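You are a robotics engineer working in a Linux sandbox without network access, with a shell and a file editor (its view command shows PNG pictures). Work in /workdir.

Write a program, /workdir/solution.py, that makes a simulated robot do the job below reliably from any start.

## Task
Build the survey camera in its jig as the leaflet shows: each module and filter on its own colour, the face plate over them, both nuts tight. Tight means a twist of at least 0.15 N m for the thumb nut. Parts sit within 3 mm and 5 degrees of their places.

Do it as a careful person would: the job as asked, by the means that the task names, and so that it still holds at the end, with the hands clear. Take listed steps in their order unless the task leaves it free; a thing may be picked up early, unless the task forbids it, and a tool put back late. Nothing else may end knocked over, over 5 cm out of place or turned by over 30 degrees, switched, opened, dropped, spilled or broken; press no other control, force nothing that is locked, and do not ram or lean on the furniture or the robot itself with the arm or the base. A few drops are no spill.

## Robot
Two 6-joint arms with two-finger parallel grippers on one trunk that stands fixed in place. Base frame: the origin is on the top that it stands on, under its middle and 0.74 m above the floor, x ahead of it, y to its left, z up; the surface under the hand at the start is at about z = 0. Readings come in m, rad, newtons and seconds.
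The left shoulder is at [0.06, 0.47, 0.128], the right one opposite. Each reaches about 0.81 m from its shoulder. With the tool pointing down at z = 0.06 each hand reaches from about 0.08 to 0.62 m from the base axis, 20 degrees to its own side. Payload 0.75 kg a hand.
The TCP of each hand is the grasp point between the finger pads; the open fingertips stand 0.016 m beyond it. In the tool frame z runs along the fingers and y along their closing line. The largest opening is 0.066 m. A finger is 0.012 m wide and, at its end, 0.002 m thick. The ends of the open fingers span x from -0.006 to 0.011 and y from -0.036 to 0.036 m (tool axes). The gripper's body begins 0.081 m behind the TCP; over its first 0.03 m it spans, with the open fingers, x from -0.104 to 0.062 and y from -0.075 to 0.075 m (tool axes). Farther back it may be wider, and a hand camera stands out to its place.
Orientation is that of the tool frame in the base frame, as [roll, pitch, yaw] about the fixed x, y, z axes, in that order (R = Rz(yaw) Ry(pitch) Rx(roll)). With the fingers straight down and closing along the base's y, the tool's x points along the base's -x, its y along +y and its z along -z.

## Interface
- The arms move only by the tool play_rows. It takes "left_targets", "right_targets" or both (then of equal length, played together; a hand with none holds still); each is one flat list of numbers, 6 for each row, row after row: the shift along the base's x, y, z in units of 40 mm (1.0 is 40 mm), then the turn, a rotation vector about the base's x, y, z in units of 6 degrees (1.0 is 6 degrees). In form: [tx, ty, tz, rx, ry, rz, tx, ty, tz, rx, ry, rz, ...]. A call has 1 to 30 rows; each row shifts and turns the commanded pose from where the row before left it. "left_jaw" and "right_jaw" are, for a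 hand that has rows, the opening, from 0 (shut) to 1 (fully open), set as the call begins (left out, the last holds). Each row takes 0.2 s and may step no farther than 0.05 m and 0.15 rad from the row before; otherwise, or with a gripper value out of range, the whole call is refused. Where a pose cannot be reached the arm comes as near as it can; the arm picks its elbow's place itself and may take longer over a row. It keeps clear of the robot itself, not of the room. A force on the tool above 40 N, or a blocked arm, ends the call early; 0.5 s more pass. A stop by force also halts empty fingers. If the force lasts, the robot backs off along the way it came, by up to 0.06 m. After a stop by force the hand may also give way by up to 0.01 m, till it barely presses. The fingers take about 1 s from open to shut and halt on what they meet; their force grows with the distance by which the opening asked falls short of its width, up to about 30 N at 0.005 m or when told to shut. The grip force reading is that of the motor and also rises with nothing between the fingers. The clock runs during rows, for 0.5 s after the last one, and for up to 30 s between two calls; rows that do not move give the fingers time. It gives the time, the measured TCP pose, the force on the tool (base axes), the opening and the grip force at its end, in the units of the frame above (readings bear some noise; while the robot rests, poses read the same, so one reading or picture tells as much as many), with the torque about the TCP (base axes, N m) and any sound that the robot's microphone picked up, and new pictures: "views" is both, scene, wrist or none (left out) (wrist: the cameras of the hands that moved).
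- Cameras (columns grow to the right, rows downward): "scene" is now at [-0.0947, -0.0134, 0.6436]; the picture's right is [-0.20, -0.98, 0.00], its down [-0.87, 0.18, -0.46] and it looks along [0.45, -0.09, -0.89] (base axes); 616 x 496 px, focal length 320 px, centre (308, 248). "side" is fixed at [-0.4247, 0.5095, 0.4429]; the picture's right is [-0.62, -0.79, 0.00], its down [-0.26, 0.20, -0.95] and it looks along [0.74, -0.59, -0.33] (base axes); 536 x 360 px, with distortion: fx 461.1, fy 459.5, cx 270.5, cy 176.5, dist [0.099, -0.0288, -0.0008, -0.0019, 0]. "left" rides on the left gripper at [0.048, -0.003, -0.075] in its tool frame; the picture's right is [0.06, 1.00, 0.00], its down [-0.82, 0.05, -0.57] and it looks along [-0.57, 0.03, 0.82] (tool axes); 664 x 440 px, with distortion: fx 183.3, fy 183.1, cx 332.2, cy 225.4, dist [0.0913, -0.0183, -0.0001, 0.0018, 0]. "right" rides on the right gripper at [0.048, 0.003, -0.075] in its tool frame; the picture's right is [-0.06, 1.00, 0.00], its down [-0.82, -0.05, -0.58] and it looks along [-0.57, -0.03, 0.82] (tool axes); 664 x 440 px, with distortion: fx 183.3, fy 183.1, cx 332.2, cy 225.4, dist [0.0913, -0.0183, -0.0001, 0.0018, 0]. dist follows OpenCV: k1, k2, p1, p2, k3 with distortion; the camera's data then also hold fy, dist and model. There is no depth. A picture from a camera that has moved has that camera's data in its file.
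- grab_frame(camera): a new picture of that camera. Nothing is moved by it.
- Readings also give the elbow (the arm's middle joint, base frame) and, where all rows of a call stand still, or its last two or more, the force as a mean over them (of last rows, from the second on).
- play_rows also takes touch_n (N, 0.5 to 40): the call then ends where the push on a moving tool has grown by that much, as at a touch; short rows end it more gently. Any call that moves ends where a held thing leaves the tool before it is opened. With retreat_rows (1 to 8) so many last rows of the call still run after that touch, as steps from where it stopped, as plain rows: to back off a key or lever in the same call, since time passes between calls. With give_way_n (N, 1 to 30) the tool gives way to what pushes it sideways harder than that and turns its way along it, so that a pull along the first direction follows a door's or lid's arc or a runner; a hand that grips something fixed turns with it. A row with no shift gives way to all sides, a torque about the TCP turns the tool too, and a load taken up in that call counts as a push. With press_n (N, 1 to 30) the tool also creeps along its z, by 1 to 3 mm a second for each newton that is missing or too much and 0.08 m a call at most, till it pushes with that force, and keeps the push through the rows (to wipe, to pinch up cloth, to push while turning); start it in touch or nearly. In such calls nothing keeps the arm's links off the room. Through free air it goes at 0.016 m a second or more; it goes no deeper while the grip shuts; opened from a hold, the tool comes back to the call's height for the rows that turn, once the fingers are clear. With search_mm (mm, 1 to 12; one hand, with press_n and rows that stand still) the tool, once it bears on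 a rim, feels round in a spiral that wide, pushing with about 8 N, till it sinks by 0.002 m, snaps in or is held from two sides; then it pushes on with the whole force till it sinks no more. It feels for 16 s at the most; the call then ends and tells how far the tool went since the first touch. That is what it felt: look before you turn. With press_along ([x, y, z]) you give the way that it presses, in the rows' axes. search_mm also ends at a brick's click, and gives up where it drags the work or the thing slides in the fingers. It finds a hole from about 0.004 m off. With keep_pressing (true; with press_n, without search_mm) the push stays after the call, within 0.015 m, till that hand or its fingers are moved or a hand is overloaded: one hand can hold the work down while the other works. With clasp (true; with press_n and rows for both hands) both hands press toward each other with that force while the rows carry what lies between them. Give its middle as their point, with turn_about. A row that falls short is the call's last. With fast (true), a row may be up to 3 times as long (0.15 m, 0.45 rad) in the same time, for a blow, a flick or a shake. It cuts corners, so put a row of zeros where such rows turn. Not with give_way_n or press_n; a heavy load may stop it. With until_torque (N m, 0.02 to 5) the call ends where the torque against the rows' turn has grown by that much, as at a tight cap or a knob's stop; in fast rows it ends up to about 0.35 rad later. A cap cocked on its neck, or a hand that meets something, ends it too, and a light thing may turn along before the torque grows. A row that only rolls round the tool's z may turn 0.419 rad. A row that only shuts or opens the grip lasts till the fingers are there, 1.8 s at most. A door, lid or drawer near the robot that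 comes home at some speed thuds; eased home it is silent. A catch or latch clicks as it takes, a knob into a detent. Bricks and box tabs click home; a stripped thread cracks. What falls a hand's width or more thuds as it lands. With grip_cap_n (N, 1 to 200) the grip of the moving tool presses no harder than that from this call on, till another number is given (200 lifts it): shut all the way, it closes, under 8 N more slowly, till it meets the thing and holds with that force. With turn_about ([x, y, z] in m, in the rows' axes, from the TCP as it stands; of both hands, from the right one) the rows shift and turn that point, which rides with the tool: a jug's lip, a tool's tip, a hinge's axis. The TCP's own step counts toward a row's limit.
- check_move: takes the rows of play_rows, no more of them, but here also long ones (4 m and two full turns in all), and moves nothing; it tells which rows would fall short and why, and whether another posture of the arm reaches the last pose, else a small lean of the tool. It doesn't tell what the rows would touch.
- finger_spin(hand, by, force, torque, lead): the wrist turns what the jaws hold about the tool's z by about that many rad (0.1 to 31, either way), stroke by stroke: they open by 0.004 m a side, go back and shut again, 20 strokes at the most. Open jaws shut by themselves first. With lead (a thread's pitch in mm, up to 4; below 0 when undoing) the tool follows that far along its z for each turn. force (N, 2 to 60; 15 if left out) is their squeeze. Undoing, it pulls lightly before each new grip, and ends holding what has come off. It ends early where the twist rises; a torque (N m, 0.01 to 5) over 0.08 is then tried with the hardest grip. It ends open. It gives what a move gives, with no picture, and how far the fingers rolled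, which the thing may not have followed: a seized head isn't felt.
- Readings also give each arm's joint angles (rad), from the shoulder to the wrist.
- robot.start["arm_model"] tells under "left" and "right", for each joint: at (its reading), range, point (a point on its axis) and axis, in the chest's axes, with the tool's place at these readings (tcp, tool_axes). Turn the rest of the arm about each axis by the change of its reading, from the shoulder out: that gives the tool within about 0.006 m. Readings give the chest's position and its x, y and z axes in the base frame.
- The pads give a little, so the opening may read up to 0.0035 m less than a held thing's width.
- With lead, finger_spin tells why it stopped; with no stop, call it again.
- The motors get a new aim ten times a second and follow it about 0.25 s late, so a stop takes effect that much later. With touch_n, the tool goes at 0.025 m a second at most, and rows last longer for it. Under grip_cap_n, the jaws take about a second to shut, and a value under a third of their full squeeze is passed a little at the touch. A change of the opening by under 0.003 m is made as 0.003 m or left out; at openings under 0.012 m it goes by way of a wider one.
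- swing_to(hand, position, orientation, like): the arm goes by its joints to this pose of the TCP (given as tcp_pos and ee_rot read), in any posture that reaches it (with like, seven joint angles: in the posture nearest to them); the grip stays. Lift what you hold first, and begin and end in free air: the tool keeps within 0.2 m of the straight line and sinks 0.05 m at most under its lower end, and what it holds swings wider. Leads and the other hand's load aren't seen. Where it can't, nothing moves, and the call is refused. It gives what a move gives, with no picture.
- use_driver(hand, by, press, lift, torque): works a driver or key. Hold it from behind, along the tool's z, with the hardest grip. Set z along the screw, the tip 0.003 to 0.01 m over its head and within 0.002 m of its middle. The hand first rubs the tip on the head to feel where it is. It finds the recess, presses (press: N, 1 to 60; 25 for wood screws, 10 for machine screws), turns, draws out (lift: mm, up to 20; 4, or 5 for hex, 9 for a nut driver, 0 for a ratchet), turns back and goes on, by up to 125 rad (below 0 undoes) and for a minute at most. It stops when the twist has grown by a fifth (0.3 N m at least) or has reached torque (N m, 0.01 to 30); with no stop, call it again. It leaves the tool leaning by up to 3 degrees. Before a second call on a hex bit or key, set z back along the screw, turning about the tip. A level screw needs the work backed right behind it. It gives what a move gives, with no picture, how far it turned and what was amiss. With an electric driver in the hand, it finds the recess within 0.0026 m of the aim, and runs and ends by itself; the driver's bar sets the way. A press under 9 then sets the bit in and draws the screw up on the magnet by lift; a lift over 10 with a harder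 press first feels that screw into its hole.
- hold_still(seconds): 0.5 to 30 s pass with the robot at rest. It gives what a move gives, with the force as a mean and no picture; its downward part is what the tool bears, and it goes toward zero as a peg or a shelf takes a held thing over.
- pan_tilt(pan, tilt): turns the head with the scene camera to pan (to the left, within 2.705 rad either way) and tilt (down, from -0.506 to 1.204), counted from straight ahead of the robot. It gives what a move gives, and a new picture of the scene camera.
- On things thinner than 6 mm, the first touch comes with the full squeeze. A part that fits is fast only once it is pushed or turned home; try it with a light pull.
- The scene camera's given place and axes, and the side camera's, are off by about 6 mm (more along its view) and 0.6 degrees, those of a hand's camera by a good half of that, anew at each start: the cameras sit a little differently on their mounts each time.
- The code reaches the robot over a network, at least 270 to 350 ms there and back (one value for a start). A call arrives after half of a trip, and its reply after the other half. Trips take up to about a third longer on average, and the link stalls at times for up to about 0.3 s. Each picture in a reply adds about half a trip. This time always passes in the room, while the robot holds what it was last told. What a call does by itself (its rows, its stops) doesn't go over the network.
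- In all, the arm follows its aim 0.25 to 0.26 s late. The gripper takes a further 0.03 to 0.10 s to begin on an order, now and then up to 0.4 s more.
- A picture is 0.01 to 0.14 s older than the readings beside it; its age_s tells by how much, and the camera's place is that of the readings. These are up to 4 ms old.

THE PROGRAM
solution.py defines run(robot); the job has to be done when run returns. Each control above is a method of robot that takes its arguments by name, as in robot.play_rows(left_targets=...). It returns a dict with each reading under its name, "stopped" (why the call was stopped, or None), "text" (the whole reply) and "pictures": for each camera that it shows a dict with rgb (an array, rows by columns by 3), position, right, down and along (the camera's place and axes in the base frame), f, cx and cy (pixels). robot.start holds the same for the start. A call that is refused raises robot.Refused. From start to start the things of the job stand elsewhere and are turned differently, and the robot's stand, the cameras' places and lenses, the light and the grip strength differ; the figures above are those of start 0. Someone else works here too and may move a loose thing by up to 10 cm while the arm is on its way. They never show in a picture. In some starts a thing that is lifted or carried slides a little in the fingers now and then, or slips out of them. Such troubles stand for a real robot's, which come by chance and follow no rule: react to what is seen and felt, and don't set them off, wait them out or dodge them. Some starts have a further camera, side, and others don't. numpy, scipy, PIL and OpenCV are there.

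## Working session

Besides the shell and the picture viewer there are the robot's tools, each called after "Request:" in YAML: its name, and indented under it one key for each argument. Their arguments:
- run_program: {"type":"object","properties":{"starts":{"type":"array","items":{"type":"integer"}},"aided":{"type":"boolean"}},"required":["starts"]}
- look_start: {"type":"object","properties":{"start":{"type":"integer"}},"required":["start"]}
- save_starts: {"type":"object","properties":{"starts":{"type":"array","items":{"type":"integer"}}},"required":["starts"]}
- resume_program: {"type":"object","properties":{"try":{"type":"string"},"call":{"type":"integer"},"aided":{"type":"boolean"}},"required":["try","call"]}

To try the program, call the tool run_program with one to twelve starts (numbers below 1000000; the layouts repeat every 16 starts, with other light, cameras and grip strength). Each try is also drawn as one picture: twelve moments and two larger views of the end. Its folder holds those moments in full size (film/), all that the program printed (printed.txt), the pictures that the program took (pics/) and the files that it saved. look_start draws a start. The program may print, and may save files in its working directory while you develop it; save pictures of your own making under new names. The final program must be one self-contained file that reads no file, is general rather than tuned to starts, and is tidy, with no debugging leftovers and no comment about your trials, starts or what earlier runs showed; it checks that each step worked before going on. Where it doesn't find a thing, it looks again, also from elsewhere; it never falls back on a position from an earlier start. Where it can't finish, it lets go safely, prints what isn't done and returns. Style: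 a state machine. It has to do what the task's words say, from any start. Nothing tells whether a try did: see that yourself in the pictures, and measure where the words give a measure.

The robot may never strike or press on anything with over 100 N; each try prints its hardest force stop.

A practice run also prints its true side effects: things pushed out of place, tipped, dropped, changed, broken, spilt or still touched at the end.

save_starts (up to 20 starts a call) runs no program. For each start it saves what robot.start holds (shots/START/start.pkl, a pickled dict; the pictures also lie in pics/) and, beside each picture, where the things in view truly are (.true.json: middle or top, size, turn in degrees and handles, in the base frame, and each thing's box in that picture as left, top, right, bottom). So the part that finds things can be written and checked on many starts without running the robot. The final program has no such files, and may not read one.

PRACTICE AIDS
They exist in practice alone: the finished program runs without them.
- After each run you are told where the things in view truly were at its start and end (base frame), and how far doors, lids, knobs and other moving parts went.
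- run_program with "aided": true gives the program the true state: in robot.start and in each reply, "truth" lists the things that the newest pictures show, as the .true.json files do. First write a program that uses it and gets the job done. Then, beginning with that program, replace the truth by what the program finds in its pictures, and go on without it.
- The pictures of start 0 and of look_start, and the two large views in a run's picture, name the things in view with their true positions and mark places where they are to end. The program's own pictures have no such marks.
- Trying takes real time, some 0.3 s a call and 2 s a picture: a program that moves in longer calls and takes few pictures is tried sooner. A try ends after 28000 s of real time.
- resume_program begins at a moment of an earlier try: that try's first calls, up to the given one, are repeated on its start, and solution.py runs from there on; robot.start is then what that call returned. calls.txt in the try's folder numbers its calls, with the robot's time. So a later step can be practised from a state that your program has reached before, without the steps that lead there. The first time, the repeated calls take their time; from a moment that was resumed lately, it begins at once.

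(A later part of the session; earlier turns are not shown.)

```bash
cd /workdir && cat src/h_job.py
```

```text
# ----------------------------------------------------------------------------- the job

PRESS = 6 * MM                       # a command this far below the stud's tip gives some 2 N
QUICK_TURN = 34                      # rad; so much turning cannot yet bring a nut to its seat
MOST_TURN = 70
LEAD = 0.8 * MM / (2 * np.pi)        # of the thread, per rad
SEATED_TWIST = 0.11                  # readings in N m; they include the friction of the wrist
ASKED_TWIST = 0.15
ENOUGH_TWIST = 0.18                  # if three pulls reach it, each from a new hold
FULL_TWIST = 0.28
PULL_STEP = 0.025                    # rad
MOST_VISITS = 12                     # of one state for one part
GAZES = ((0, 1.1), (0.35, 1.15), (-0.35, 1.15), (0, 0.9))
LOOKOUTS = ((0.26, 0.05), (0.36, 0.25), (0.12, 0.2), (0.36, 0.5))
CLOSE = (5, 4, 3, 2, 1.5, 1.5)       # pixels searched across each edge, round by round
FIRM_HOLD = (MM, 0.6 * MM, 1.2 * MM, 0.012, 0.02, 0.015)     # how far a held part may shift and turn, in the tool's axes
LOOSE_HOLD = (4 * MM, MM, 5 * MM, 0.02, 0.1, 0.02)


def along(pose, spread):
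    """The covariance of a spread that is given in the axes of a pose."""
    root = np.kron(np.eye(2), pose.R) * spread
    return root @ root.T


def trusted(found, count=15):
    return found.share > 0.55 and found.count >= count


class Job:
    """The state machine. Each state is a method that does one step, checks it and returns the next state."""

    def __init__(self, robot):
        self.robot = robot
        self.arms = [Arm(robot, side) for side in ("left", "right")]
        self.bench = Bench(self.arms)
        self.arm = self.arms[0]                  # the arm at work; the other one is parked
        self.part = None                         # the part being built in
        self.held = None                         # its pose in the tool frame while it is held
        self.taken = None                        # the same as it was when it was taken, or last slid
        self.goal = None                         # its seat in the housing's frame, turned to suit the hand
        self.turned = 0.0                        # how far the nut has been turned on its stud
        self.pulls = []                          # the twists reached on it since it met its seat
        self.misses = 0                          # searches since the part was last seen
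        self.visits = Counter()
        self.trouble = ""
        self.mishaps = (Halted, robot.Refused, ValueError)

    def run(self, state):
        while state:
            self.visits[state] += 1
            if self.visits[state] > MOST_VISITS * (2 if state in (self.regrip, self.screw) else 1):
                self.trouble = f"'{state.__name__}' was tried too often"
                state = self.give_up
            try:
                state = state()
            except self.mishaps as stop:
                self.trouble = str(stop)
                state = self.recover

    # moves

    def rise(self):
        if self.arm.tool.p[2] < TRAVEL - 10 * MM:
            self.arm.line(raised(self.arm.tool))

    def travel(self, target, jaw=None):
        self.rise()
        load = self.held @ wire(self.part.shape, Z, 0.02)[0] if self.held else np.zeros((0, 3))
        path = self.bench.route(self.arm, target, load)
        if path is None:
            raise Halted("no free way for the hand")
        self.arm.follow(path, jaw)

    def park(self):
        rest = stance(0.3, self.arm.chain.shoulder[1], 0.22)
        if np.linalg.norm(self.arm.tool.p - rest.p) > 0.05:
            self.travel(rest)

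    def use(self, arm):
        if arm is not self.arm:
            self.park()
            self.arm = arm

    def get_clear(self):
        """Opens the fingers, unless they carry a loose part, and lifts the hand."""
        arm = self.arm
        if self.turned or self.held and arm.width < self.part.kind.width / 2:
            self.held = None
        if not self.held and arm.width > 10 * MM:
            arm.grip(arm.width + 10 * MM)
        arm.line(Pose((*arm.tool.p[:2], max(TRAVEL, arm.tool.p[2])), arm.tool.R))
        arm.anchor()

    def take(self, tool, pose):
        """Goes down to a tool pose, grips the part that lies at pose and lifts it; False if the jaws did not close on it."""
        arm, kind, opening = self.arm, self.part.kind, self.arm.width
        for height in (5 * MM, 0):
            arm.line(tool.moved(Z * height))
            if arm.tool.p[2] > tool.p[2] + height + 4 * MM:      # a finger has come down on something
                break
        else:
            arm.settle(tool, MM, tries=2)
            if np.linalg.norm(arm.tool.p - tool.p) < 3.5 * MM:
                arm.grip(0)
        if not kind.width - 3 * MM < arm.width < kind.width + 10 * MM:
            self.bench.shunned.append(tool)
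            arm.grip(opening)
            return False
        held = arm.tool.inv @ pose
        self.held = self.taken = held.moved(-Y * (held @ (Z * kind.waist))[1])
        self.rise()
        return True

    def over(self, height):
        """The tool pose that holds the part at a height above its seat."""
        return (self.bench.housing @ self.goal).moved(Z * height) @ self.held.inv

    def align(self, height):
        """Brings the held part to a height above its seat by eye; False if the hold is no longer good."""
        for _ in range(3):
            self.arm.line(self.over(height))
            self.arm.settle(self.over(height), 0.6 * MM, self.held.p, tries=2)
            if not self.sight_load():
                return False
            if np.hypot(*self.offset().p[:2]) < 1.1 * MM:
                break
        return True

    # looking

    def offset(self):
        """The held part's pose, counted from its seat."""
        return (self.bench.housing @ self.goal).inv @ self.arm.tool @ self.held

    def sight_work(self, view, hidden):
        """Updates the housing's pose, from its frames or from the face plate that covers them."""
        bench = self.bench
        plate = next(iter(bench.built(PLATE)), None)
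        place = plate.place if plate else Pose()
        shape = plate.shape if plate else bench.work()[0][0]
        others = (bench.work(plate) if plate else bench.work()[1:]) + [self.arm.fingers, *hidden]
        found = fit(view, shape, bench.housing @ place, [2 * MM] * 3 + [0.004, 0.004, 0.015], others,
                    prior=bench.home @ place, reaches=CLOSE)
        if trusted(found, 60):
            bench.housing = found.pose @ place.inv
        return trusted(found, 60)

    def sight_held(self, view):
        """Updates the part's pose in the hand; False if it is gone or about to go."""
        kind, tool = self.part.kind, self.arm.tool
        if self.arm.width < kind.width / 2:
            return False
        shape, before, others = self.part.shape, tool @ self.held, self.bench.work() + [self.arm.fingers]
        firm = FIRM_HOLD * np.repeat([1, 0.2 if kind is NUT else 1], 3)
        prior = tool @ self.taken if kind is NUT else before      # a nut's outline tells little of its distance
        found = kept = fit(view, shape, before, along(tool, firm), others, prior, reaches=(3, 2, 1.5, 1.5))
        if kept.share < 0.75 or np.linalg.norm(kept.pose.p - before.p) > 2 * MM:
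            start = slide_search(view, shape, before, 13 * MM, others, stride=MM, axes=tool.R.T[::2])[0]
            slid = [fit(view, shape, pose, along(tool, LOOSE_HOLD), others, prior, reaches=CLOSE) for pose in (before, start)]
            found = max([kept, *slid], key=lambda found: (found.share + 0.05 * (found is kept)) * found.count ** 0.5)
        if not trusted(found):
            return False
        self.held = tool.inv @ found.pose
        if found is not kept:
            self.taken = self.held
        pad, tip = self.held.inv @ np.array([kind.pad, TIP])
        return tip[2] < kind.top - 3 * MM and np.hypot(*pad[:2]) < (3 * MM if kind is NUT else kind.width / 4 + 2 * MM)

    def sight_load(self):
        """Looks at the held part and the work under it."""
        view = self.arm.look()
        good = self.sight_held(view)
        self.sight_work(view, [(self.part.shape, self.arm.tool @ self.held)])
        return good

    def sight_loose(self, view, part, radius):
        """The pose of a part that stands upright on the table near where it is thought to be; or None."""
        yaws = {MODULE: np.arange(-40, 41, 10), PLATE: (-4, 0, 4)}.get(part.kind, (0,)) if radius > 20 * MM else (0,)
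        others = [self.arm.fingers, *self.bench.work()]
        guess = Pose.flat(*part.pose.p[:2], 0, part.pose.yaw)
        start, score = slide_search(view, part.shape, guess, radius, others, np.array(yaws) * DEG)
        found = fit(view, part.shape, start, [0.01, 0.01, 0.0007, 0.01, 0.01, 0.15], others, prior=start, reaches=CLOSE)
        return Pose.flat(*found.pose.p, found.pose.yaw) if score > 0.2 and found.share > 0.6 and trusted(found) else None

    def surveys_from_head(self):
        self.park()
        for pan, tilt in GAZES:
            yield Survey(View(self.robot.pan_tilt(pan=pan, tilt=tilt)["pictures"]["scene"]))

    def surveys_from_hands(self):
        for arm in self.arms:
            self.use(arm)
            for x, y in LOOKOUTS:
                self.travel(stance(x, y * np.sign(arm.chain.shoulder[1]), 0.17), OPENING)
                yield Survey(arm.look(), [arm.fingers])

    def views_of_seat(self):
        """Views of the part's seat, with the housing's pose updated: from where the hand is, then from other sides."""
        arm, bench = self.arm, self.bench
        for swing in (0, 60, -120, 150, -60):
            if swing:
                tool = stance(*(bench.housing @ self.goal.p)[:2], TRAVEL, arm.tool.yaw - np.pi + swing * DEG)
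                if bench.rate(arm, tool, OPENING, []) == np.inf:
                    continue
                self.travel(tool)
            view = arm.look()
            self.sight_work(view, [(self.part.shape, bench.housing @ self.goal)])
            yield view

    def sight_nut(self):
        """The nut's pose counted from the tip of its stud, or None if it is not there."""
        for view in self.views_of_seat():
            stud = self.bench.housing @ self.goal
            guess = stud.moved(-Z * min(MM + LEAD * self.turned, 6 * MM))
            found = fit(view, self.part.shape, guess, [2 * MM, 2 * MM, MM] + [0.003] * 3,
                        self.bench.work() + [self.arm.fingers], reaches=CLOSE)
            if trusted(found):
                return stud.inv @ found.pose
        return None

    # states: getting ready

    def begin(self):
        """Takes both arms out of the head camera's view."""
        for self.arm in self.arms:
            self.arm.anchor()
            self.arm.line(stance(0.3, self.arm.chain.shoulder[1], 0.22), OPENING)
        return self.survey

    def survey(self):
        """Finds the housing, the leaflet and the parts with the head camera; failing the housing, from the hands."""
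        bench = self.bench
        for survey in self.surveys_from_head():
            bench.take_stock(survey)
            if bench.leaflet and all(part.pose for part in bench.parts):
                break
        surveys = self.surveys_from_hands()
        while bench.home is None and (survey := next(surveys, None)):
            bench.take_stock(survey)
        if bench.home is None:
            self.trouble = "the housing was not found"
            return self.give_up
        return self.calibrate

    def calibrate(self):
        """Measures the errors of each arm from pictures of the housing and of its own fingers."""
        bench = self.bench
        shape = bench.work()[0][0]
        for arm in self.arms[::-1]:
            self.use(arm)
            pictures = []
            for tool in bench.vantages(arm):
                self.travel(tool, OPENING)
                view = arm.look()
                pictures.append(view.rgb)
                radius, yaws = (21 * MM, (0,)) if arm.sightings else (48 * MM, (-6, -3, 0, 3, 6))
                start = slide_search(view, shape, bench.home, radius, [arm.fingers], np.array(yaws) * DEG, 3 * MM)[0]
                found = fit(view, shape, start, [0.02] * 3 + [0.1] * 3, [arm.fingers], reaches=(7, *CLOSE))
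                if found.share > 0.7 and found.count > 150:
                    arm.sight_housing(view, found, bench.home)
            if len(arm.sightings) < 4 or not arm.sight_fingers(pictures):
                return self.calibrate
            arm.calibrate()
        return self.choose

    # states: fetching a part

    def choose(self):
        """Takes the next part in the leaflet's order: modules, filters, face plate, nuts."""
        self.visits.clear()
        self.bench.shunned, self.turned, self.pulls = [], 0.0, []
        left = self.bench.loose()
        if not left:
            return self.finish
        kind = left[0].kind
        side = 1 if kind is NUT else -np.sign(self.arm.chain.shoulder[1])
        self.part = min(self.bench.loose(kind), key=lambda part: (part.put_off, side * part.pose.p[1] if part.pose else np.inf))
        return self.approach

    def approach(self):
        """Takes a hand over the part and finds it, and its neighbours, in that hand's picture."""
        bench, part = self.bench, self.part
        plan = part.pose and bench.plan(part, self.arm)
        if not plan or not plan.arm:
            return self.search if part.rough else self.retrieve
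        self.use(plan.arm)
        self.travel(raised(plan.tool), part.kind.opening)
        view = self.arm.look()
        pose = self.sight_loose(view, part, 36 * MM)
        for other in bench.loose():
            if other is not part and other.pose and other.rough and np.linalg.norm(other.pose.p - part.pose.p) < 0.11:
                other.pose = self.sight_loose(view, other, 24 * MM) or other.pose
        if pose is None:
            bench.shunned.append(plan.tool)
            return self.search
        part.pose, part.rough = pose, False
        return self.grasp

    def grasp(self):
        """Looks at the part from close by, takes it and lifts it."""
        part, kind = self.part, self.part.kind
        plan = self.bench.plan(part, self.arm)
        if not plan.arm:
            return self.retrieve
        self.use(plan.arm)
        arm, grasp = self.arm, part.pose.inv @ plan.tool
        self.travel(raised(plan.tool), kind.opening)
        arm.line(plan.tool.moved(Z * 42 * MM))
        pose = self.sight_loose(arm.look(), part, 12 * MM)
        if pose is None:
            return self.approach
        part.pose = pose
        return self.carry if self.take(pose @ grasp, pose) else self.approach

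    def carry(self):
        """Checks the hold and takes the part over its seat."""
        bench, part = self.bench, self.part
        if not self.sight_held(self.arm.look()):
            return self.put_down
        best = bench.best_stance(self.arm, part, bench.housing @ bench.seat(part), self.held.inv, True)
        if best.tool is None or (part.kind is NUT and np.arccos(-self.held.R[2, 2]) > 6 * DEG):
            return self.put_down
        self.goal = bench.housing.inv @ best.tool @ self.held
        self.travel(raised(best.tool))
        return self.start_thread if part.kind is NUT else self.seat

    def put_down(self):
        """Sets the part on bare table, for a new hold or for the other arm."""
        arm, bench, part = self.arm, self.bench, self.part
        if arm.width < part.kind.width / 2:
            self.held = None
            return self.search
        spots = [*bench.way_stations(part, arm.tool.p, 1), *bench.way_stations(part, bench.housing.p * (0.6, 0, 0), 6),
                 *itertools.islice(bench.free_spots(part.kind, arm.tool.p, part), 30)]
        stances = (bench.best_stance(arm, part, spot, grasp) for grasp in landings(part.shape, self.held) for spot in spots)
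        tool = next((best.tool for best in stances if best.tool), None)
        if tool is None:
            raise Halted("no room to put the part down")
        spot = tool @ self.held
        self.travel(raised(tool))
        arm.line(spot.moved(Z * 20 * MM) @ self.held.inv)
        self.sight_held(arm.look())
        arm.line(spot.moved(Z * 6 * MM) @ self.held.inv)
        arm.line(spot.moved(-Z * MM) @ self.held.inv, gently=True)
        arm.grip(part.kind.opening)
        self.held, part.pose = None, spot
        self.rise()
        return self.examine if self.visits[self.retrieve] else self.approach

    # states: a part is not where or as it should be

    def search(self):
        """Looks for the part, each time in another way: with the head camera, on the work, from the hands."""
        part, bench = self.part, self.bench
        part.pose, part.rough, way = None, True, self.misses % 3
        self.misses += 1
        if self.misses > 6:
            self.trouble = f"the {part} was not found"
            return self.give_up
        if way == 1:
            part.pose = bench.housing.moved(Z * 0.05)
            return self.examine
        for survey in self.surveys_from_hands() if way else self.surveys_from_head():
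            bench.take_stock(survey)
            if part.pose:
                return self.examine
        return self.search

    def examine(self):
        """Looks from three sides at where the part may be, and finds how it lies."""
        part, bench = self.part, self.bench
        place, surveys, standing = part.pose @ (Z * part.kind.waist), [], []
        self.use(min(self.arms, key=lambda arm: np.linalg.norm(arm.chain.shoulder - place)))
        for tool in bench.outlooks(self.arm, place):
            self.travel(tool, OPENING)
            view = self.arm.look()
            surveys.append(Survey(view, [self.arm.fingers]))
            standing += filter(None, [self.sight_loose(view, part, 36 * MM)])
        if len(standing) > 1 and np.ptp([pose.p for pose in standing], 0).max() < 3 * MM:
            pose = standing[0]
        else:
            hunt = Hunt(surveys, part.kind, part.paint, bench.around(place, part, 0.3) + bench.fixtures())
            centre, strength = hunt.locate(place, 0.13) if len(surveys) > 1 else (place, 0)
            if strength > 0.06 and np.linalg.norm(centre - place) > 35 * MM:
                part.pose = Pose(centre - Z * part.kind.waist)
                return self.examine
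            pose = hunt.pose(centre) if strength > 0.2 else None
        if pose is None:
            return self.approach if part.pose.p[2] < 4 * MM else self.search
        self.misses, part.rough = 0, False
        off = (bench.housing @ bench.seat(part, pose.p)).inv @ pose
        if pose.lean < 15 * DEG and np.hypot(*off.p[:2]) < 4 * MM and off.p[2] < 3 * MM and self.visits[self.inspect] < 3:
            self.goal = min(twins(part.kind, bench.seat(part, pose.p)), key=lambda seat: abs(wrap((bench.housing @ seat).yaw - pose.yaw)))
            self.travel(stance(*pose.p[:2], TRAVEL, self.arm.tool.yaw - np.pi))
            return self.regrip if part.kind is NUT else self.inspect
        self.turned, self.pulls = 0.0, []
        if pose.lean < 25 * DEG and pose.p[2] < 4 * MM:
            part.pose = Pose.flat(*pose.p[:2], 0, pose.yaw)
            return self.approach
        part.pose = pose
        return self.retrieve

    def retrieve(self):
        """Takes a fallen part such that it can be set down upright, or at least on its side."""
        part, kind = self.part, self.part.kind
        for opening in (kind.opening, kind.release):
            plan = self.bench.rescue(part, opening)
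            if plan.arm:
                self.use(plan.arm)
                self.travel(raised(plan.tool), opening)
                return self.put_down if self.take(plan.tool, part.pose) else self.examine
        if not part.put_off and len(self.bench.loose(kind)) > 1:
            part.put_off = True
            return self.choose
        self.trouble = f"no hand can get at the {part}"
        return self.give_up

    # states: building it in

    def seat(self):
        """Lines the part up over its seat, lowers it in and lets go."""
        arm, bench, part, kind = self.arm, self.bench, self.part, self.part.kind
        arm.line(self.over(kind.entry + (27 * MM if kind is FILTER else 12 * MM)))
        view = arm.look()
        if not self.sight_held(view):
            return self.put_down
        hidden = [(part.shape, arm.tool @ self.held)]
        self.sight_work(view, hidden)
        if kind is FILTER:
            module = bench.module_under(part)
            found = fit(view, module.shape, bench.housing @ module.place, [MM, MM, 0.3 * MM, 0.004, 0.004, 0.03],
                        bench.work(module) + hidden + [arm.fingers])
            if trusted(found):
                module.place.p[:2] = self.goal.p[:2] = (bench.housing.inv @ found.pose.p)[:2]
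        if not self.align(kind.entry + 4 * MM):
            return self.put_down
        depth = -2 * MM
        if kind is MODULE:
            depth = max(depth, bench.housing.p[2] + RIM + 2.5 * MM - (self.over(0) @ TIP)[2])
        for push in (0, 2.5 * MM):
            arm.line(self.over(depth - push), gently=True)
            self.sight_load()
            if self.offset().p[2] < kind.sunk and self.offset().lean < 12 * DEG:
                arm.grip(kind.release)
                self.held = None
                self.rise()
                return self.inspect
            if np.hypot(*self.offset().p[:2]) > 1.6 * MM or self.offset().lean > 4 * DEG:
                break
        return self.seat

    def inspect(self):
        """Checks that the part sits at its seat."""
        bench, part, kind = self.bench, self.part, self.part.kind
        spread, reaches = ([MM] * 3 + [0.02] * 3, (2.5, 1.5, 1.5)) if kind is FILTER else ([2 * MM] * 3 + [0.06] * 3, CLOSE)
        for view in self.views_of_seat():
            seat = bench.housing @ self.goal
            found = fit(view, part.shape, seat, spread, bench.work() + [self.arm.fingers], reaches=reaches)
            off = seat.inv @ found.pose
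            if trusted(found) and np.linalg.norm(off.p) < 3 * MM and off.lean < (2 if kind is PLATE else 5) * DEG:
                if kind is PLATE:
                    bench.housing = found.pose @ self.goal.inv
                part.place = self.goal @ Pose.flat(*off.p[:2], 0, off.yaw) if kind is MODULE else self.goal
                return self.choose
        return self.search

    def start_thread(self):
        """Presses the nut on its stud and turns it till the thread draws it down; further attempts feel round that place."""
        arm, bench, failed = self.arm, self.bench, self.visits[self.start_thread] - 1
        arm.unwind()
        aside = turn(Z * failed * 135 * DEG) @ X * (1.5 * MM if failed else 0)
        stud = bench.seat(self.part, bench.housing @ self.goal.p)
        self.goal = Pose(stud.p + aside, bench.housing.R.T @ upright(arm.tool).R @ self.held.R)
        arm.line(self.over(14 * MM))
        if not self.sight_load() or not self.align(4 * MM):
            return self.put_down
        arm.press(max(self.offset().p[2], 0) + PRESS + 1.5 * MM)
        height, self.turned = arm.tool.p[2], arm.stroke
        arm.wind(arm.stroke, 0.15)
        self.turned -= arm.stroke
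        if height - arm.tool.p[2] > 0.4 * LEAD * self.turned:
            return self.regrip
        arm.roll(self.turned + 0.12, 0.3)
        self.turned = 0.0
        arm.line(arm.tool.moved(Z * 12 * MM))
        return self.start_thread

    def regrip(self):
        """Lets go of the nut on its stud and looks at it; unless it is tight, takes it again on the wrist's axis."""
        arm, bench = self.arm, self.bench
        arm.grip(NUT.opening)
        self.held = None
        arm.unwind()
        nut = self.sight_nut()
        if nut is None:
            return self.search
        around = Pose(bench.housing @ self.goal @ (nut.p * (0.5, 0.5, 1)) + Z * (5 * MM + TIP[2]), upright(arm.tool).R)
        if arm.tool.p[2] > around.p[2] + 15 * MM:
            arm.line(raised(around))
            arm.line(around)
            return self.regrip
        tight = max(self.pulls, default=0) > FULL_TWIST or sum(pull > ENOUGH_TWIST for pull in self.pulls) >= 3
        if tight and nut.p[2] < -3.2 * MM:
            self.part.place = self.goal.moved(Z * nut.p[2])
            self.rise()
            return self.choose
        arm.settle(around, MM, Z * 4 * MM, tries=3)
        arm.grip(0)
        if arm.width < NUT.width - 3 * MM:
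            return self.regrip
        if self.turned < 2 * np.pi:
            arm.press(PRESS)
        return self.tighten if self.pulls else self.screw

    def screw(self):
        """Turns the nut as far as the wrist goes; slowly, and feeling for it, where its seat may be near."""
        arm = self.arm
        while arm.stroke > 0.1:
            quick, before = QUICK_TURN - self.turned > 0.6, arm.stroke
            resisted = arm.wind(min(before, QUICK_TURN - self.turned if quick else 0.6), 0.35 if quick else 0.1)
            self.turned += before - arm.stroke
            if resisted or arm.twist > SEATED_TWIST:
                return self.tighten
        if self.turned > MOST_TURN:
            self.trouble = "a nut does not come to its seat"
            return self.give_up
        return self.regrip

    def tighten(self):
        """Pulls on in small steps, till the twist is well over what is asked or the fingers only slip."""
        arm, twists, peaks = self.arm, [0.0, 0.0], [0.0]
        while arm.stroke > 0 and arm.width > NUT.width - 1.2 * MM and peaks[-1] <= FULL_TWIST:
            arm.roll(-PULL_STEP, PULL_STEP)
            self.turned += PULL_STEP
            twists.append(arm.twist)
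            peaks.append(max(peaks[-1], np.mean(twists[-3:])))
            if len(peaks) > 6 and peaks[-1] < SEATED_TWIST and not self.pulls:
                return self.screw
            if len(peaks) > 20 or sum(peak > ASKED_TWIST for peak in peaks) > 10:
                break
        if peaks[-1] > SEATED_TWIST:
            self.pulls.append(peaks[-1])
        return self.regrip

    # states: ending

    def recover(self):
        """Gets clear after a move that ended early."""
        self.get_clear()
        if self.bench.home is None:
            return self.begin
        if self.part is None:
            return self.calibrate
        return self.regrip if self.turned else self.carry if self.held else self.search

    def finish(self):
        """Takes the hand clear of the finished camera."""
        self.park()
        print("The survey camera is built and both nuts are tight.")

    def give_up(self):
        """Lets go safely, gets clear and tells what is left."""
        print(f"Stopped: {self.trouble}. Not done:", ", ".join(map(str, self.bench.loose())))
        try:
            self.get_clear()
            if self.held:
                self.put_down()
            self.park()
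        except self.mishaps as stop:
            print(f"The {self.arm.side} hand could not get clear: {stop}")


def run(robot):
    job = Job(robot)
    job.run(job.begin)
```

```bash
cd /workdir && cat src/a_geometry.py src/b_shapes.py src/c_parts.py
```

```text
"""Builds the survey camera in its jig: four modules, four filters, the face plate, two thumb nuts.

The head camera finds the things roughly. Each arm then measures its own errors against the housing,
and from there on all poses come from fitting the edges of simple shapes to the hand cameras' pictures.
The class Job at the end is the state machine:

    begin -> survey -> calibrate -> choose -> approach -> grasp -> carry -> ... -> choose -> finish
    module, filter, plate:  carry -> seat -> inspect
    nut:                    carry -> start_thread -> regrip <-> screw, tighten
    on trouble:             put_down, search -> examine -> retrieve, recover, give_up
"""
import itertools
from collections import Counter, namedtuple

import cv2
import numpy as np
from scipy import ndimage
from scipy.spatial.transform import Rotation

# ----------------------------------------------------------------------------- geometry

MM = 0.001
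DEG = np.pi / 180
X, Y, Z = np.eye(3)


def turn(vector):
    """Rotation matrix of a rotation vector."""
    return cv2.Rodrigues(np.asarray(vector, float))[0]


def turn_of(matrix):
    """Rotation vector of a rotation matrix."""
    return Rotation.from_matrix(matrix).as_rotvec()


def unit(vector):
    vector = np.asarray(vector, float)
    return vector / np.maximum(np.linalg.norm(vector, axis=-1, keepdims=True), 1e-12)


def square_up(matrix):
    u, _, vt = np.linalg.svd(np.asarray(matrix, float))
    return u @ vt


def wrap(angle, period=2 * np.pi):
    return (angle + period / 2) % period - period / 2


class Pose:
    """A rigid transform: position p and rotation matrix R."""

    def __init__(self, p=(0, 0, 0), R=np.eye(3)):
        self.p, self.R = np.array(p, float), np.array(R, float)

    @staticmethod
    def flat(x, y, z=0.0, yaw=0.0):
        return Pose((x, y, z), turn(Z * yaw))

    def __matmul__(self, other):
        if isinstance(other, Pose):
            return Pose(self.p + self.R @ other.p, self.R @ other.R)
        return np.asarray(other, float) @ self.R.T + self.p

    @property
    def inv(self):
        return Pose(-self.R.T @ self.p, self.R.T)

    @property
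    def yaw(self):
        return np.arctan2(self.R[1, 0], self.R[0, 0])

    @property
    def lean(self):
        return np.arccos(np.clip(self.R[2, 2], -1, 1))

    def moved(self, shift):
        return Pose(self.p + shift, self.R)

    def nudged(self, twist):
        """Shifted and turned about its own origin, by a twist in the outer axes."""
        return Pose(self.p + twist[:3], turn(twist[3:]) @ self.R)

    def twist_to(self, other):
        return np.r_[other.p - self.p, turn_of(other.R @ self.R.T)]


# ----------------------------------------------------------------------------- shapes

# An upright cylinder or box. Three paints are special: "hole" is cut out of the other solids of its
# shape, "line" is only a thin dark outline, and "skip" hides things but has no edges of its own.
Solid = namedtuple("Solid", "round x y hx hy z0 z1 paint")
FILM = 0.02 * MM


def disc(paint, diameter, z0, z1, x=0.0, y=0.0):
    return Solid(True, x, y, diameter / 2, diameter / 2, z0, z1, paint)


def block(paint, sx, sy, z0, z1, x=0.0, y=0.0):
    return Solid(False, x, y, sx / 2, sy / 2, z0, z1, paint)


def span_inside(solid, eye, rays):
    """Where rays from eye enter and leave a solid (enter > leave for a miss)."""
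    rays = np.where(np.abs(rays) < 1e-12, 1e-12, rays)
    origin = eye - (solid.x, solid.y, 0)
    a = (np.array([-solid.hx, -solid.hy, solid.z0]) - origin) / rays
    b = (np.array([solid.hx, solid.hy, solid.z1]) - origin) / rays
    enter, leave = np.minimum(a, b).max(-1), np.maximum(a, b).min(-1)
    if solid.round:
        square = rays[..., 0] ** 2 + rays[..., 1] ** 2
        middle = -(rays[..., :2] @ origin[:2]) / square
        half = middle ** 2 - (origin[:2] @ origin[:2] - solid.hx ** 2) / square
        root = np.sqrt(np.maximum(half, 0))
        enter = np.maximum(enter, middle - root)
        leave = np.where(half > 0, np.minimum(leave, middle + root), -np.inf)
    return enter, leave


def distance(solid, points):
    """How far points lie from a solid; below zero inside it."""
    across = np.abs(points[:, :2] - (solid.x, solid.y))
    gaps = [np.hypot(*across.T) - solid.hx] if solid.round else list((across - (solid.hx, solid.hy)).T)
    gaps = np.array(gaps + [np.maximum(solid.z0 - points[:, 2], points[:, 2] - solid.z1)])
    return np.linalg.norm(np.maximum(gaps, 0), axis=0) + np.minimum(gaps.max(0), 0)


def cast(scene, eye, rays):
    """Distance and paint of the first thing on each ray; scene is a list of (shape, pose)."""
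    depth = np.full(rays.shape[:-1], np.inf)
    paint = np.full(rays.shape[:-1], "", dtype="U8")
    for shape, pose in scene:
        own_eye, own_rays = pose.inv @ eye, rays @ pose.R
        holes = [span_inside(s, own_eye, own_rays) for s in shape if s.paint == "hole"]
        for solid in shape:
            if solid.paint in ("hole", "line"):
                continue
            enter, leave = span_inside(solid, own_eye, own_rays)
            for hole_in, hole_out in holes:
                enter = np.where((hole_in <= enter) & (enter < hole_out), hole_out, enter)
            hit = (enter < leave) & (enter > 0) & (enter < depth)
            depth[hit], paint[hit] = enter[hit], solid.paint
    return depth, paint


def wire(shape, eye, step):
    """Points and tangents along all lines of a shape that may show as edges from eye."""
    points, tangents = [np.zeros((0, 3))], [np.zeros((0, 3))]

    def line(a, b):
        a, b = np.array(a), np.array(b)
        length = np.linalg.norm(b - a)
        margin = min(1.5 * MM, length / 4) / length
        share = np.linspace(margin, 1 - margin, max(2, int(length / step)))[:, None]
        points.append(a + (b - a) * share)
        tangents.append(np.tile((b - a) / length, (len(share), 1)))

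    for s in shape:
        tall = s.z1 - s.z0 > 0.5 * MM
        levels = (s.z0, s.z1) if tall else (s.z1,)
        if s.round:
            angle = np.linspace(0, 2 * np.pi, max(8, int(2 * np.pi * s.hx / step)), endpoint=False)
            ring = np.c_[np.cos(angle), np.sin(angle), 0 * angle]
            for z in levels:
                points.append(ring * s.hx + (s.x, s.y, z))
                tangents.append(np.cross(Z, ring))
            off = eye[:2] - (s.x, s.y)
            spread = np.arccos(min(1.0, s.hx / max(np.linalg.norm(off), 1e-9)))
            sides = np.arctan2(off[1], off[0]) + np.array([-spread, spread])
            posts = np.c_[s.x + s.hx * np.cos(sides), s.y + s.hx * np.sin(sides)]
        else:
            posts = np.array([(s.x + i * s.hx, s.y + j * s.hy) for i, j in ((1, 1), (-1, 1), (-1, -1), (1, -1))])
            for z in levels:
                for a, b in zip(posts, np.roll(posts, 1, 0)):
                    line((*a, z), (*b, z))
        if s.z1 - s.z0 > 4 * MM:
            for post in posts:
                line((*post, s.z0), (*post, s.z1))
    return np.vstack(points), np.vstack(tangents)


# ----------------------------------------------------------------------------- the things of the job

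COLOURS = ("red", "green", "blue", "purple")
CORNERS = ((1, 1), (1, -1), (-1, 1), (-1, -1))
PITCH = 25 * MM            # pockets lie this far from the housing's middle, along both axes
STUD = 68 * MM             # and the studs this far along its y
RIM = 28.5 * MM            # heights above the table
FLOOR = 16 * MM
POST_TOP = 45.6 * MM
STUD_TOP = 55 * MM
BODY = 26 * MM             # height of a module without its lens barrel
BARREL_TOP = 36.8 * MM
SHEET = 2.8 * MM           # thickness of the face plate
SEAT = FLOOR + 0.5 * MM    # underside of a seated module
LEAFLET_WIDTH = 0.42
LEAFLET_LEAN = 20 * DEG
LEAFLET = [block("skip", 0.15, LEAFLET_WIDTH, 0, 0.285, 0.075)]
JIG = [block("white", 136 * MM, 178 * MM, 0, 8 * MM),
       *(block("skip", 34 * MM, 34 * MM, 8 * MM, 18 * MM, i * 42 * MM, j * 42 * MM) for i, j in CORNERS)]
MAST = [disc("skip", 0.1, 0, 0.02), disc("skip", 0.07, 0, 0.7)]
ARM_BASE = [disc("skip", 0.19, 0, 0.17)]
TABLE = [block("skip", 2, 2, -0.1, 0)]


def housing_shape(frames):
    shape = [block("white", 100 * MM, 100 * MM, 8 * MM, RIM)]
    for (i, j), colour in zip(CORNERS, frames):
        shape.append(block(colour, 39.85 * MM, 39.85 * MM, RIM, RIM + FILM, i * PITCH, j * PITCH))
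        shape.append(block("hole", 31.3 * MM, 31.3 * MM, FLOOR, RIM + 2 * FILM, i * PITCH, j * PITCH))
    for side in (-1, 1):
        shape.append(disc("white", 14 * MM, 8 * MM, POST_TOP, 0, side * STUD))
        shape.append(disc("skip", 5 * MM, POST_TOP, STUD_TOP, 0, side * STUD))
    return shape


def module_shape(colour):
    screws = [disc("white", 3 * MM, BODY, BODY + FILM, i * 11.95 * MM, j * 11.95 * MM) for i, j in CORNERS]
    return [block(colour, 29.2 * MM, 29.2 * MM, 0, BODY), disc("black", 15.6 * MM, BODY, BARREL_TOP), *screws]


def filter_shape(colour):
    return [disc(colour, 28.7 * MM, 0, 2 * MM), disc(colour, 21.85 * MM, 2 * MM, 15.7 * MM),
            disc(colour, 17.9 * MM, 15.7 * MM, 18.3 * MM), disc("line", 15.85 * MM, 18.3 * MM, 18.3 * MM)]


def plate_shape(paint="black"):
    shape = [block(paint, 156 * MM, 92.3 * MM, 0, SHEET), block(paint, 14 * MM, 14 * MM, SHEET, 25 * MM),
             disc("red", 10.8 * MM, 25 * MM, 25 * MM + FILM)]
    shape += [disc("hole", 23.65 * MM, -FILM, SHEET + FILM, i * PITCH, j * PITCH) for i, j in CORNERS]
    return shape + [disc("hole", 5.6 * MM, -FILM, SHEET + FILM, i * STUD, 0) for i in (-1, 1)]


def nut_shape(paint="gold"):
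    """Only its top has a colour of its own; the sides mirror what is around."""
    return [disc(paint, 23.3 * MM, 20.7 * MM, 21.1 * MM), disc("skip", 23.2 * MM, 9.3 * MM, 20.7 * MM),
            disc("skip", 14 * MM, 0, 9.3 * MM), disc("black", 5.1 * MM, -FILM, 0),
            disc("black", 5.1 * MM, 21.1 * MM, 21.1 * MM + FILM)]


# width: what the jaws read on it; opening, release: the jaws before taking it and after letting it go;
# tips: the fingertips' height over its underside; pad: the point of the tool that is put on its axis;
# top: where the gripped stretch ends; period: the turn after which it looks the same (small if round);
# entry: how far above its seat it first meets the work; sunk: below this the work leads it home;
# waist: the height on its axis at which it is taken when it has fallen.
Kind = namedtuple("Kind", "name shape width opening release tips pad top period entry sunk waist")
PAD = (3.3 * MM, 0, 11 * MM)
MODULE = Kind("camera module", module_shape, width=28.7 * MM, opening=47 * MM, release=38 * MM, tips=8 * MM, pad=PAD,
              top=BODY, period=90 * DEG, entry=RIM - SEAT, sunk=9 * MM, waist=14 * MM)
FILTER = Kind("lens filter", filter_shape, width=20.7 * MM, opening=42 * MM, release=32 * MM, tips=5 * MM, pad=PAD,
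              top=15.7 * MM, period=15 * DEG, entry=BARREL_TOP - BODY, sunk=6 * MM, waist=10.5 * MM)
PLATE = Kind("face plate", plate_shape, width=15 * MM, opening=34 * MM, release=24 * MM, tips=6 * MM, pad=PAD,
             top=25 * MM, period=180 * DEG, entry=15.5 * MM, sunk=5.5 * MM, waist=15 * MM)
NUT = Kind("thumb nut", nut_shape, width=22.5 * MM, opening=41 * MM, release=32 * MM, tips=3 * MM,
           pad=(0.5 * MM, 0, 4 * MM), top=21.2 * MM, period=15 * DEG, entry=0, sunk=0, waist=15 * MM)


def finger_shape(opening):
    """The two fingers in the tool frame, a little generous; edges that they hide are left out."""
    shape = []
    for back in np.arange(0, 64, 8) * MM:
        far = back + 8 * MM
        x0, x1 = -2.5 * MM - 0.36 * far, 9.7 * MM + 0.2 * far
        y0, y1 = opening / 2 - 0.5 * MM + 0.09 * back, opening / 2 + 3 * MM + 0.5 * far
        for side in (-1, 1):
            shape.append(block("skip", x1 - x0, y1 - y0, 16 * MM - far, 16.5 * MM - back, (x0 + x1) / 2, side * (y0 + y1) / 2))
    return shape


def hand_points(opening):
    """Points on the outside of the fingers, and on that of the gripper's body, in the tool frame."""
    fingers = [(x, side * y, 16 * MM - back)
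               for back in np.array([0, 4, 8, 13, 19, 26, 35, 45, 60, 78]) * MM for side in (-1, 1)
               for x in np.linspace(-1.5 * MM - 0.35 * back, 8.7 * MM + 0.2 * back, 3)
               for y in (opening / 2 + 0.1 * back, opening / 2 + 2.5 * MM + 0.5 * min(back, 0.06))]
    body = [(x, y, z) for z in (-0.081, -0.111, -0.15) for x in np.linspace(-0.104, 0.062, 7) for y in np.linspace(-0.075, 0.075, 7)]
    camera = [(x, y, -0.062) for x in (0.034, 0.064) for y in (-0.016, 0.016)]
    return np.array(fingers), np.array(body + camera)


def clearance(points, scene):
    """How far points stay from a list of (shape, pose); below zero where they are inside."""
    least = 1.0
    for shape, pose in scene:
        own = pose.inv @ points
        apart = np.min([distance(s, own) for s in shape if s.paint != "hole" and s.z1 - s.z0 > 2 * FILM], 0)
        least = min(least, np.max([apart] + [-distance(s, own) for s in shape if s.paint == "hole"], 0).min())
    return least
```

```bash
cd /workdir && cat src/e_survey.py; cat build.sh; cat dev/gl1.py dev/gl2.py
```

```text
# ----------------------------------------------------------------------------- finding things on the table

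CELL = 3 * MM
GROUND = np.stack(np.meshgrid(np.arange(-0.09, 0.78, CELL), np.arange(-0.69, 0.69, CELL), indexing="ij"), -1)
TINTED = 0.16
Patch = namedtuple("Patch", "place area dark")


def within_work(place):
    return (place[..., 0] > -0.06) & (place[..., 0] < 0.6) & (np.abs(place[..., 1]) < 0.66)


def footprint(solids, spots):
    """Which of some places (x, y) lie over a list of solids."""
    inside = np.zeros(spots.shape[:-1], bool)
    for s in solids:
        across = np.abs(spots - (s.x, s.y))
        inside |= np.linalg.norm(across, axis=-1) < s.hx if s.round else np.all(across < (s.hx, s.hy), -1)
    return inside


class Survey:
    """A picture of the table, searched for the things of the job."""

    def __init__(self, view, hidden=()):
        self.view = view
        height, width = view.rgb.shape[:2]
        self.pixels = np.stack(np.meshgrid(np.arange(width), np.arange(height)), -1).astype(float)
        self.rays = view.ray(self.pixels)
        self.spots = view.pose.p + self.rays * ((0.012 - view.pose.p[2]) / np.minimum(self.rays[..., 2:], -1e-3))
        self.open = cast(hidden, view.pose.p, self.rays)[0] == np.inf
        near = self.open & (np.abs(self.spots[..., 0] - 0.27) < 0.25) & (np.abs(self.spots[..., 1]) < 0.6)
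        self.soft = cv2.GaussianBlur(view.rgb, (0, 0), 0.7)
        self.table = np.median(self.soft[near], 0) if near.any() else np.full(3, 128.0)
        self.strange = np.clip(np.abs(chroma(self.soft) - chroma(self.table)) / max(0.2, 0.7 * abs(chroma(self.table))), 0, 1)

    def from_above(self, image, z, unseen):
        pixels = self.view.pixel(np.dstack([GROUND, np.full(GROUND.shape[:2], z)]))
        known = self.view.shows(pixels) & (sample(self.open.astype(float), pixels) > 0.5)
        return np.where(known, sample(image, pixels), unseen).astype(np.float32)

    def outline(self, zones, z, yaws, allowed):
        """The flat pose at which weighted zones (weight, solids, cut-outs) best sort things from table."""
        plan = self.from_above(self.strange, z, 0.5)
        half = int(max(np.hypot(abs(s.x) + s.hx, abs(s.y) + s.hy) for _, solids, _ in zones for s in solids) / CELL) + 1
        grid = np.stack(np.meshgrid(*[np.arange(-half, half + 1) * CELL] * 2, indexing="ij"), -1)
        best = (None, -1.0)
        for yaw in yaws:
            own = grid @ turn(Z * yaw)[:2, :2]
            masks = [(weight, footprint(solids, own) & ~footprint(cuts, own)) for weight, solids, cuts in zones]
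            kernel = sum(weight * mask / mask.sum() for weight, mask in masks).astype(np.float32)
            score = np.where(allowed, cv2.filter2D(plan, -1, kernel, borderType=cv2.BORDER_REPLICATE), -1)
            if score.max() > best[1]:
                best = (Pose.flat(*GROUND.reshape(-1, 2)[score.argmax()], 0, yaw), score.max())
        return best

    def leaflet(self):
        """The middle of the leaflet's foot, with x pointing behind it; or None."""
        sheet = [block("", 0.05, LEAFLET_WIDTH, 0, 0, 0.025)]
        front = [block("", 0.03, LEAFLET_WIDTH, 0, 0, -0.015)]
        beside = [block("", 0.03, 0.04, 0, 0, 0.015, side * (LEAFLET_WIDTH / 2 + 0.03)) for side in (-1, 1)]
        pose, score = self.outline([(1, sheet, []), (-0.7, front, []), (-0.3, beside, [])], 0,
                                   np.arange(-45, 46, 3) * DEG, GROUND[..., 0] > 0.3)
        return pose if score > 0.6 else None

    def housing(self):
        """The housing's pose and the colours of its frames, or None."""
        base = JIG[:1]
        around = [block("", 2 * base[0].hx + 0.04, 2 * base[0].hy + 0.04, 0, 0)]
        jig, score = self.outline([(1, base, []), (-1, around, base)], base[0].z1, np.arange(-90, 90, 3) * DEG,
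                                  (np.abs(GROUND[..., 0] - 0.3) < 0.2) & (np.abs(GROUND[..., 1]) < 0.35))
        if score < 0.45:
            return None
        along = np.linspace(-1, 1, 9)
        square = 17.8 * MM * np.array([(t, s) for t in along for s in (-1, 1)] + [(s, t) for t in along for s in (-1, 1)])
        frames = np.array([np.c_[square + PITCH * np.array(corner), np.full(len(square), RIM)] for corner in CORNERS])
        steps = np.arange(-14, 14.1, 1.0) * MM
        shifts = np.stack(np.meshgrid(steps, steps, [0], indexing="ij"), -1).reshape(-1, 3)
        best = (-np.inf,)
        for yaw in np.arange(-6, 6.1, 1.0) * DEG:
            pose = Pose(jig.p, turn(Z * yaw) @ jig.R)
            tints = chroma(self.view.colour(self.view.pixel((pose @ frames)[:, :, None] + shifts))).mean(1)
            tints -= tints.mean(0)
            for order in itertools.permutations(COLOURS):
                score = sum((tint * np.exp(-1j * HUES[colour] * DEG)).real for tint, colour in zip(tints, order))
                if score.max() > best[0]:
                    best = (score.max(), pose.moved(shifts[score.argmax()]), order)
        return best[1:] if best[0] > 0.25 else None

    def plate(self, allowed):
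        """The face plate's pose, or None."""
        sheet, holes = plate_shape()[:1], [s for s in plate_shape() if s.paint == "hole" and s.hx > 5 * MM]
        around = [block("", 2 * sheet[0].hx + 0.03, 2 * sheet[0].hy + 0.03, 0, 0)]
        cores = [s._replace(hx=0.6 * s.hx) for s in holes]
        pose, score = self.outline([(1, sheet, holes), (-0.55, around, sheet), (-0.45, cores, [])], SHEET,
                                   np.arange(-90, 90, 4) * DEG, allowed)
        return pose if score > 0.55 else None

    def tint(self, paint):
        """How much more of a paint each pixel shows than the table does."""
        if paint == "gold":
            return likeness(self.soft * (self.table.mean() / self.table) ** 0.3, paint)
        return likeness(self.soft, paint) - max(likeness(self.table, paint), 0)

    def patches(self, paint, known):
        """The small patches of a paint that lie on the table, those on known things left out."""
        value = self.tint(paint)
        labels = ndimage.label((value > TINTED) & self.open)[0]
        found = []
        for index, box in enumerate(ndimage.find_objects(labels), 1):
            box = tuple(slice(max(side.start - 6, 0), side.stop + 6) for side in box)
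            own = labels[box] == index
            if not 4 <= own.sum() <= 5000:
                continue
            own[own] = cast(known, self.view.pose.p, self.rays[box][own])[0] == np.inf
            own &= value[box] > 0.45 * value[box][own].max(initial=0)
            if own.sum() < 4:
                continue
            place = self.spots[box][own].mean(0)
            seen = self.view.pose.inv @ place
            area = own.sum() * seen[2] ** 3 / np.linalg.norm(seen) / self.view.focal.prod()
            close = ndimage.binary_dilation(own, iterations=3)
            around = ndimage.binary_dilation(own, iterations=6) & ~close
            free = self.strange[box][around][cast(known, self.view.pose.p, self.rays[box][around])[0] == np.inf]
            if within_work(place) and area < 2500 * MM ** 2 and np.sum(free < 0.6) > max(0.62 * len(free), 0.35 * around.sum()):
                dark = np.percentile(self.soft[box][close].max(-1), 2) / np.median(self.soft[box][around].max(-1))
                found.append(Patch(place * (1, 1, 0), area, dark))
        merged = []
        for patch in sorted(found, key=lambda patch: -patch.area):
            twin = next((k for k, other in enumerate(merged) if np.linalg.norm(other.place - patch.place) < 28 * MM), None)
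            if twin is None:
                merged.append(patch)
            else:
                merged[twin] = merged[twin]._replace(area=merged[twin].area + patch.area)
        return [patch for patch in merged if patch.area > 120 * MM ** 2]


class Hunt:
    """Pictures of one place from several sides, searched for a part that may lie any way up, even on other things."""

    def __init__(self, surveys, kind, paint, known):
        self.surveys, self.kind, self.known = surveys, kind, known
        self.shape = [s._replace(paint=paint) if s.paint == "skip" else s for s in kind.shape(paint)]
        self.points = wire(self.shape, Z, 5 * MM)[0]
        marked = [s for s in self.shape if s.paint in HUES]
        self.mark = marked[0]                    # the coloured piece by which the part is found, and the middle of its colour
        self.heart = Z * np.average([(s.z0 + s.z1) / 2 for s in marked], weights=[s.hx ** 2 * (s.z1 - s.z0) for s in marked])
        self.windows = self.supports = None

    def locate(self, near, radius):
        """The place at which the pictures show most of the part's colour where no known thing has it, and how much."""
        across, up = np.arange(-radius, radius, 3 * MM), np.arange(6, 90, 3) * MM
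        grid = np.stack(np.meshgrid(near[0] + across, near[1] + across, up), -1).reshape(-1, 3)
        votes = []
        for survey in self.surveys:
            tinted = (survey.tint(self.mark.paint) > TINTED) & survey.open
            explained = np.zeros_like(tinted)
            explained[tinted] = np.isin(cast(self.known, survey.view.pose.p, survey.rays[tinted])[1], (self.mark.paint, "skip"))
            fresh = tinted & ~ndimage.binary_dilation(explained, iterations=3)
            pixels = survey.view.pixel(grid)
            blur = 0.4 * self.mark.hx * survey.view.focal[0] / np.linalg.norm(near - survey.view.pose.p)
            votes.append(sample(ndimage.gaussian_filter(fresh * 1.0, blur), pixels) * survey.view.shows(pixels))
        votes = np.mean(np.sqrt(votes), 0) ** 2 * (1 - grid[:, 2])
        best = (votes >= 0.85 * votes.max()) & (np.linalg.norm(grid - grid[votes.argmax()], axis=1) < 20 * MM)
        return grid[best].mean(0), votes.max()

    def focus(self, centre):
        """Keeps, of each picture, rays round a place, and what each paint would gain on them over the known things."""
        radius = np.linalg.norm(self.points - self.heart, axis=1).max() + 10 * MM
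        steps = np.linspace(-radius, radius, 44)
        self.supports = [(TABLE, Pose())] + [thing for thing in self.known if clearance(centre[None], [thing]) < radius]
        self.windows = []
        for survey in self.surveys:
            eye, sight = survey.view.pose.p, unit(centre - survey.view.pose.p)
            right = unit(np.cross(sight, survey.view.pose.R[:, 1]))
            rays = unit(centre - eye + steps[:, None, None] * right + steps[:, None] * np.cross(sight, right)).reshape(-1, 3)
            pixels = survey.view.pixel(eye + rays)
            depth, paints = cast(self.known, eye, rays)
            light = survey.view.colour(pixels).sum(-1)
            glare = (paints == "") & (light > 1.3 * np.median(light))
            counts = (paints != "skip") & ~glare & survey.view.shows(pixels) & (sample(survey.open * 1.0, pixels) > 0.9)
            tints = {paint: sample(survey.tint(paint), pixels) for paint in {s.paint for s in self.shape} & {"black", *HUES}}
            levels = {paint: 0.2 if paint in HUES else max(TINTED, 0.4 * np.percentile(tints[paint] * counts, 99)) for paint in tints}
            values = {paint: np.clip(tints[paint] / levels[paint] - 1, -1, 1) for paint in tints}
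            before = sum(value * (paints == paint) for paint, value in values.items())
            self.windows.append((eye, rays, depth, {paint: (value - before) * counts for paint, value in values.items()}))

    def merit(self, pose):
        """How well the part at a pose explains the pictures, and rests on something; and how much of it would show."""
        gain = area = 0
        for eye, rays, behind, gains in self.windows:
            depth, paints = cast([(self.shape, pose)], eye, rays)
            for paint, values in gains.items():
                shown = values[(paints == paint) & (depth < behind + 3 * MM)]
                gain, area = gain + shown.sum(), area + np.abs(shown).sum()
        adrift = max(0, abs(clearance(pose @ self.points, self.supports)) - 1.5 * MM)
        return gain - area * adrift / (50 * MM), area

    def climb(self, pose, strides):
        """Shifts and turns the part about its heart for as long as its merit grows."""
        lever = np.linalg.norm(self.points - self.heart, axis=1).max()
        moves = np.diag([1, 1, 1] + [1.5 / lever] * 3)
        best, pose = self.merit(pose)[0], pose @ Pose(self.heart)
        for stride in strides:
            for move in moves:
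                for way in (stride, -stride):
                    while (merit := self.merit(pose.nudged(move * way) @ Pose(-self.heart))[0]) > best:
                        best, pose = merit, pose.nudged(move * way)
        return best, pose @ Pose(-self.heart)

    def pose(self, centre):
        """The part's pose near a place, or None."""
        self.focus(centre)
        spins = np.arange(0, self.kind.period, 23 * DEG)
        results = []
        for lean in (0, 20) if self.kind is PLATE else range(0, 181, 30):
            headings = np.linspace(0, 2 * np.pi, max(1, int(16 * np.sin(lean * DEG))), endpoint=False)
            starts = [Pose(centre, Rotation.from_euler("ZYZ", (heading, lean * DEG, spin)).as_matrix()) @ Pose(-self.heart)
                      for heading in headings for spin in spins]
            results += [self.climb(start, (2 * MM, MM)) for start in sorted(starts, key=self.merit)[-3:]]
        best = sorted(results, key=lambda result: -result[0])[:3]
        merit, pose = max((self.climb(pose, (MM, 0.5 * MM, 0.5 * MM)) for _, pose in best), key=lambda result: result[0])
        possible = clearance(pose @ self.points, self.supports) > -5 * MM
        return pose if possible and merit > 0.5 * self.merit(pose)[1] > 0 else None
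#!/bin/bash
cd /workdir
if [ "$1" = final ]; then cat src/[a-z]_*.py > solution.py; else cat src/[a-z]_*.py dev/trace.py $1 > solution.py; fi
python -m pyflakes solution.py 2>/dev/null; python -c "import ast;ast.parse(open('solution.py').read())"; wc -l solution.py
import lib
from lib import *
import sys
G=lib.gilded; rows=[]
for d in sorted(sum((glob.glob(f'/workdir/runs/{p}*') for p in sys.argv[1:]),[])):
    try: R=Run(os.path.basename(d))
    except Exception: continue
    for f in R.fits:
        if kind_of(f['shape']) is not NUT: continue
        try: v,shape,pose,spread,others,prior=R.args(f)
        except Exception: continue
        px=v.pixel(pose@(Z*.021)); r=int(183*.02/np.linalg.norm(v.pose.p-pose.p))
        w=v.rgb[max(0,int(px[1])-r):int(px[1])+r,max(0,int(px[0])-r):int(px[0])+r]
        if w.size==0: continue
        blown=(w[...,:2].min(-1)>220).mean()
        if blown<.005: rows.append(None); continue
        lib.gilded=lambda x:x; a=fit(v,shape,pose,spread,others,prior,**f['k'])
        lib.gilded=G; b=fit(v,shape,pose,spread,others,prior,**f['k'])
        rows.append((d.split('/')[-1],f['pic'],f['who'],blown,a.share,b.share,(b.pose.p-a.pose.p)*1000))
pickle.dump(rows,open(f'gl1_{sys.argv[1]}.pkl','wb'))
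import pickle,glob,numpy as np
rows=sum((pickle.load(open(f,'rb')) for f in glob.glob('gl1_*.pkl')),[]); n=len(rows); rows=[r for r in rows if r]
print(n,len(rows))
d=np.array([r[5]-r[4] for r in rows]); print('share change pct',np.percentile(d,[0,1,5,25,50,75,95,100]).round(2))
good=[r for r in rows if r[4]>.7]; print('shift',np.percentile([np.hypot(*r[6][:2]) for r in good],[50,90,99,100]).round(2),np.percentile([r[6][2] for r in good],[0,1,50,99,100]).round(2))
for r in sorted(rows,key=lambda r:r[5]-r[4]):
    if abs(r[5]-r[4])>.12 and max(r[4:6])>.55: print(*r[:3],*np.round(r[3:6],2),r[6].round(1))
```

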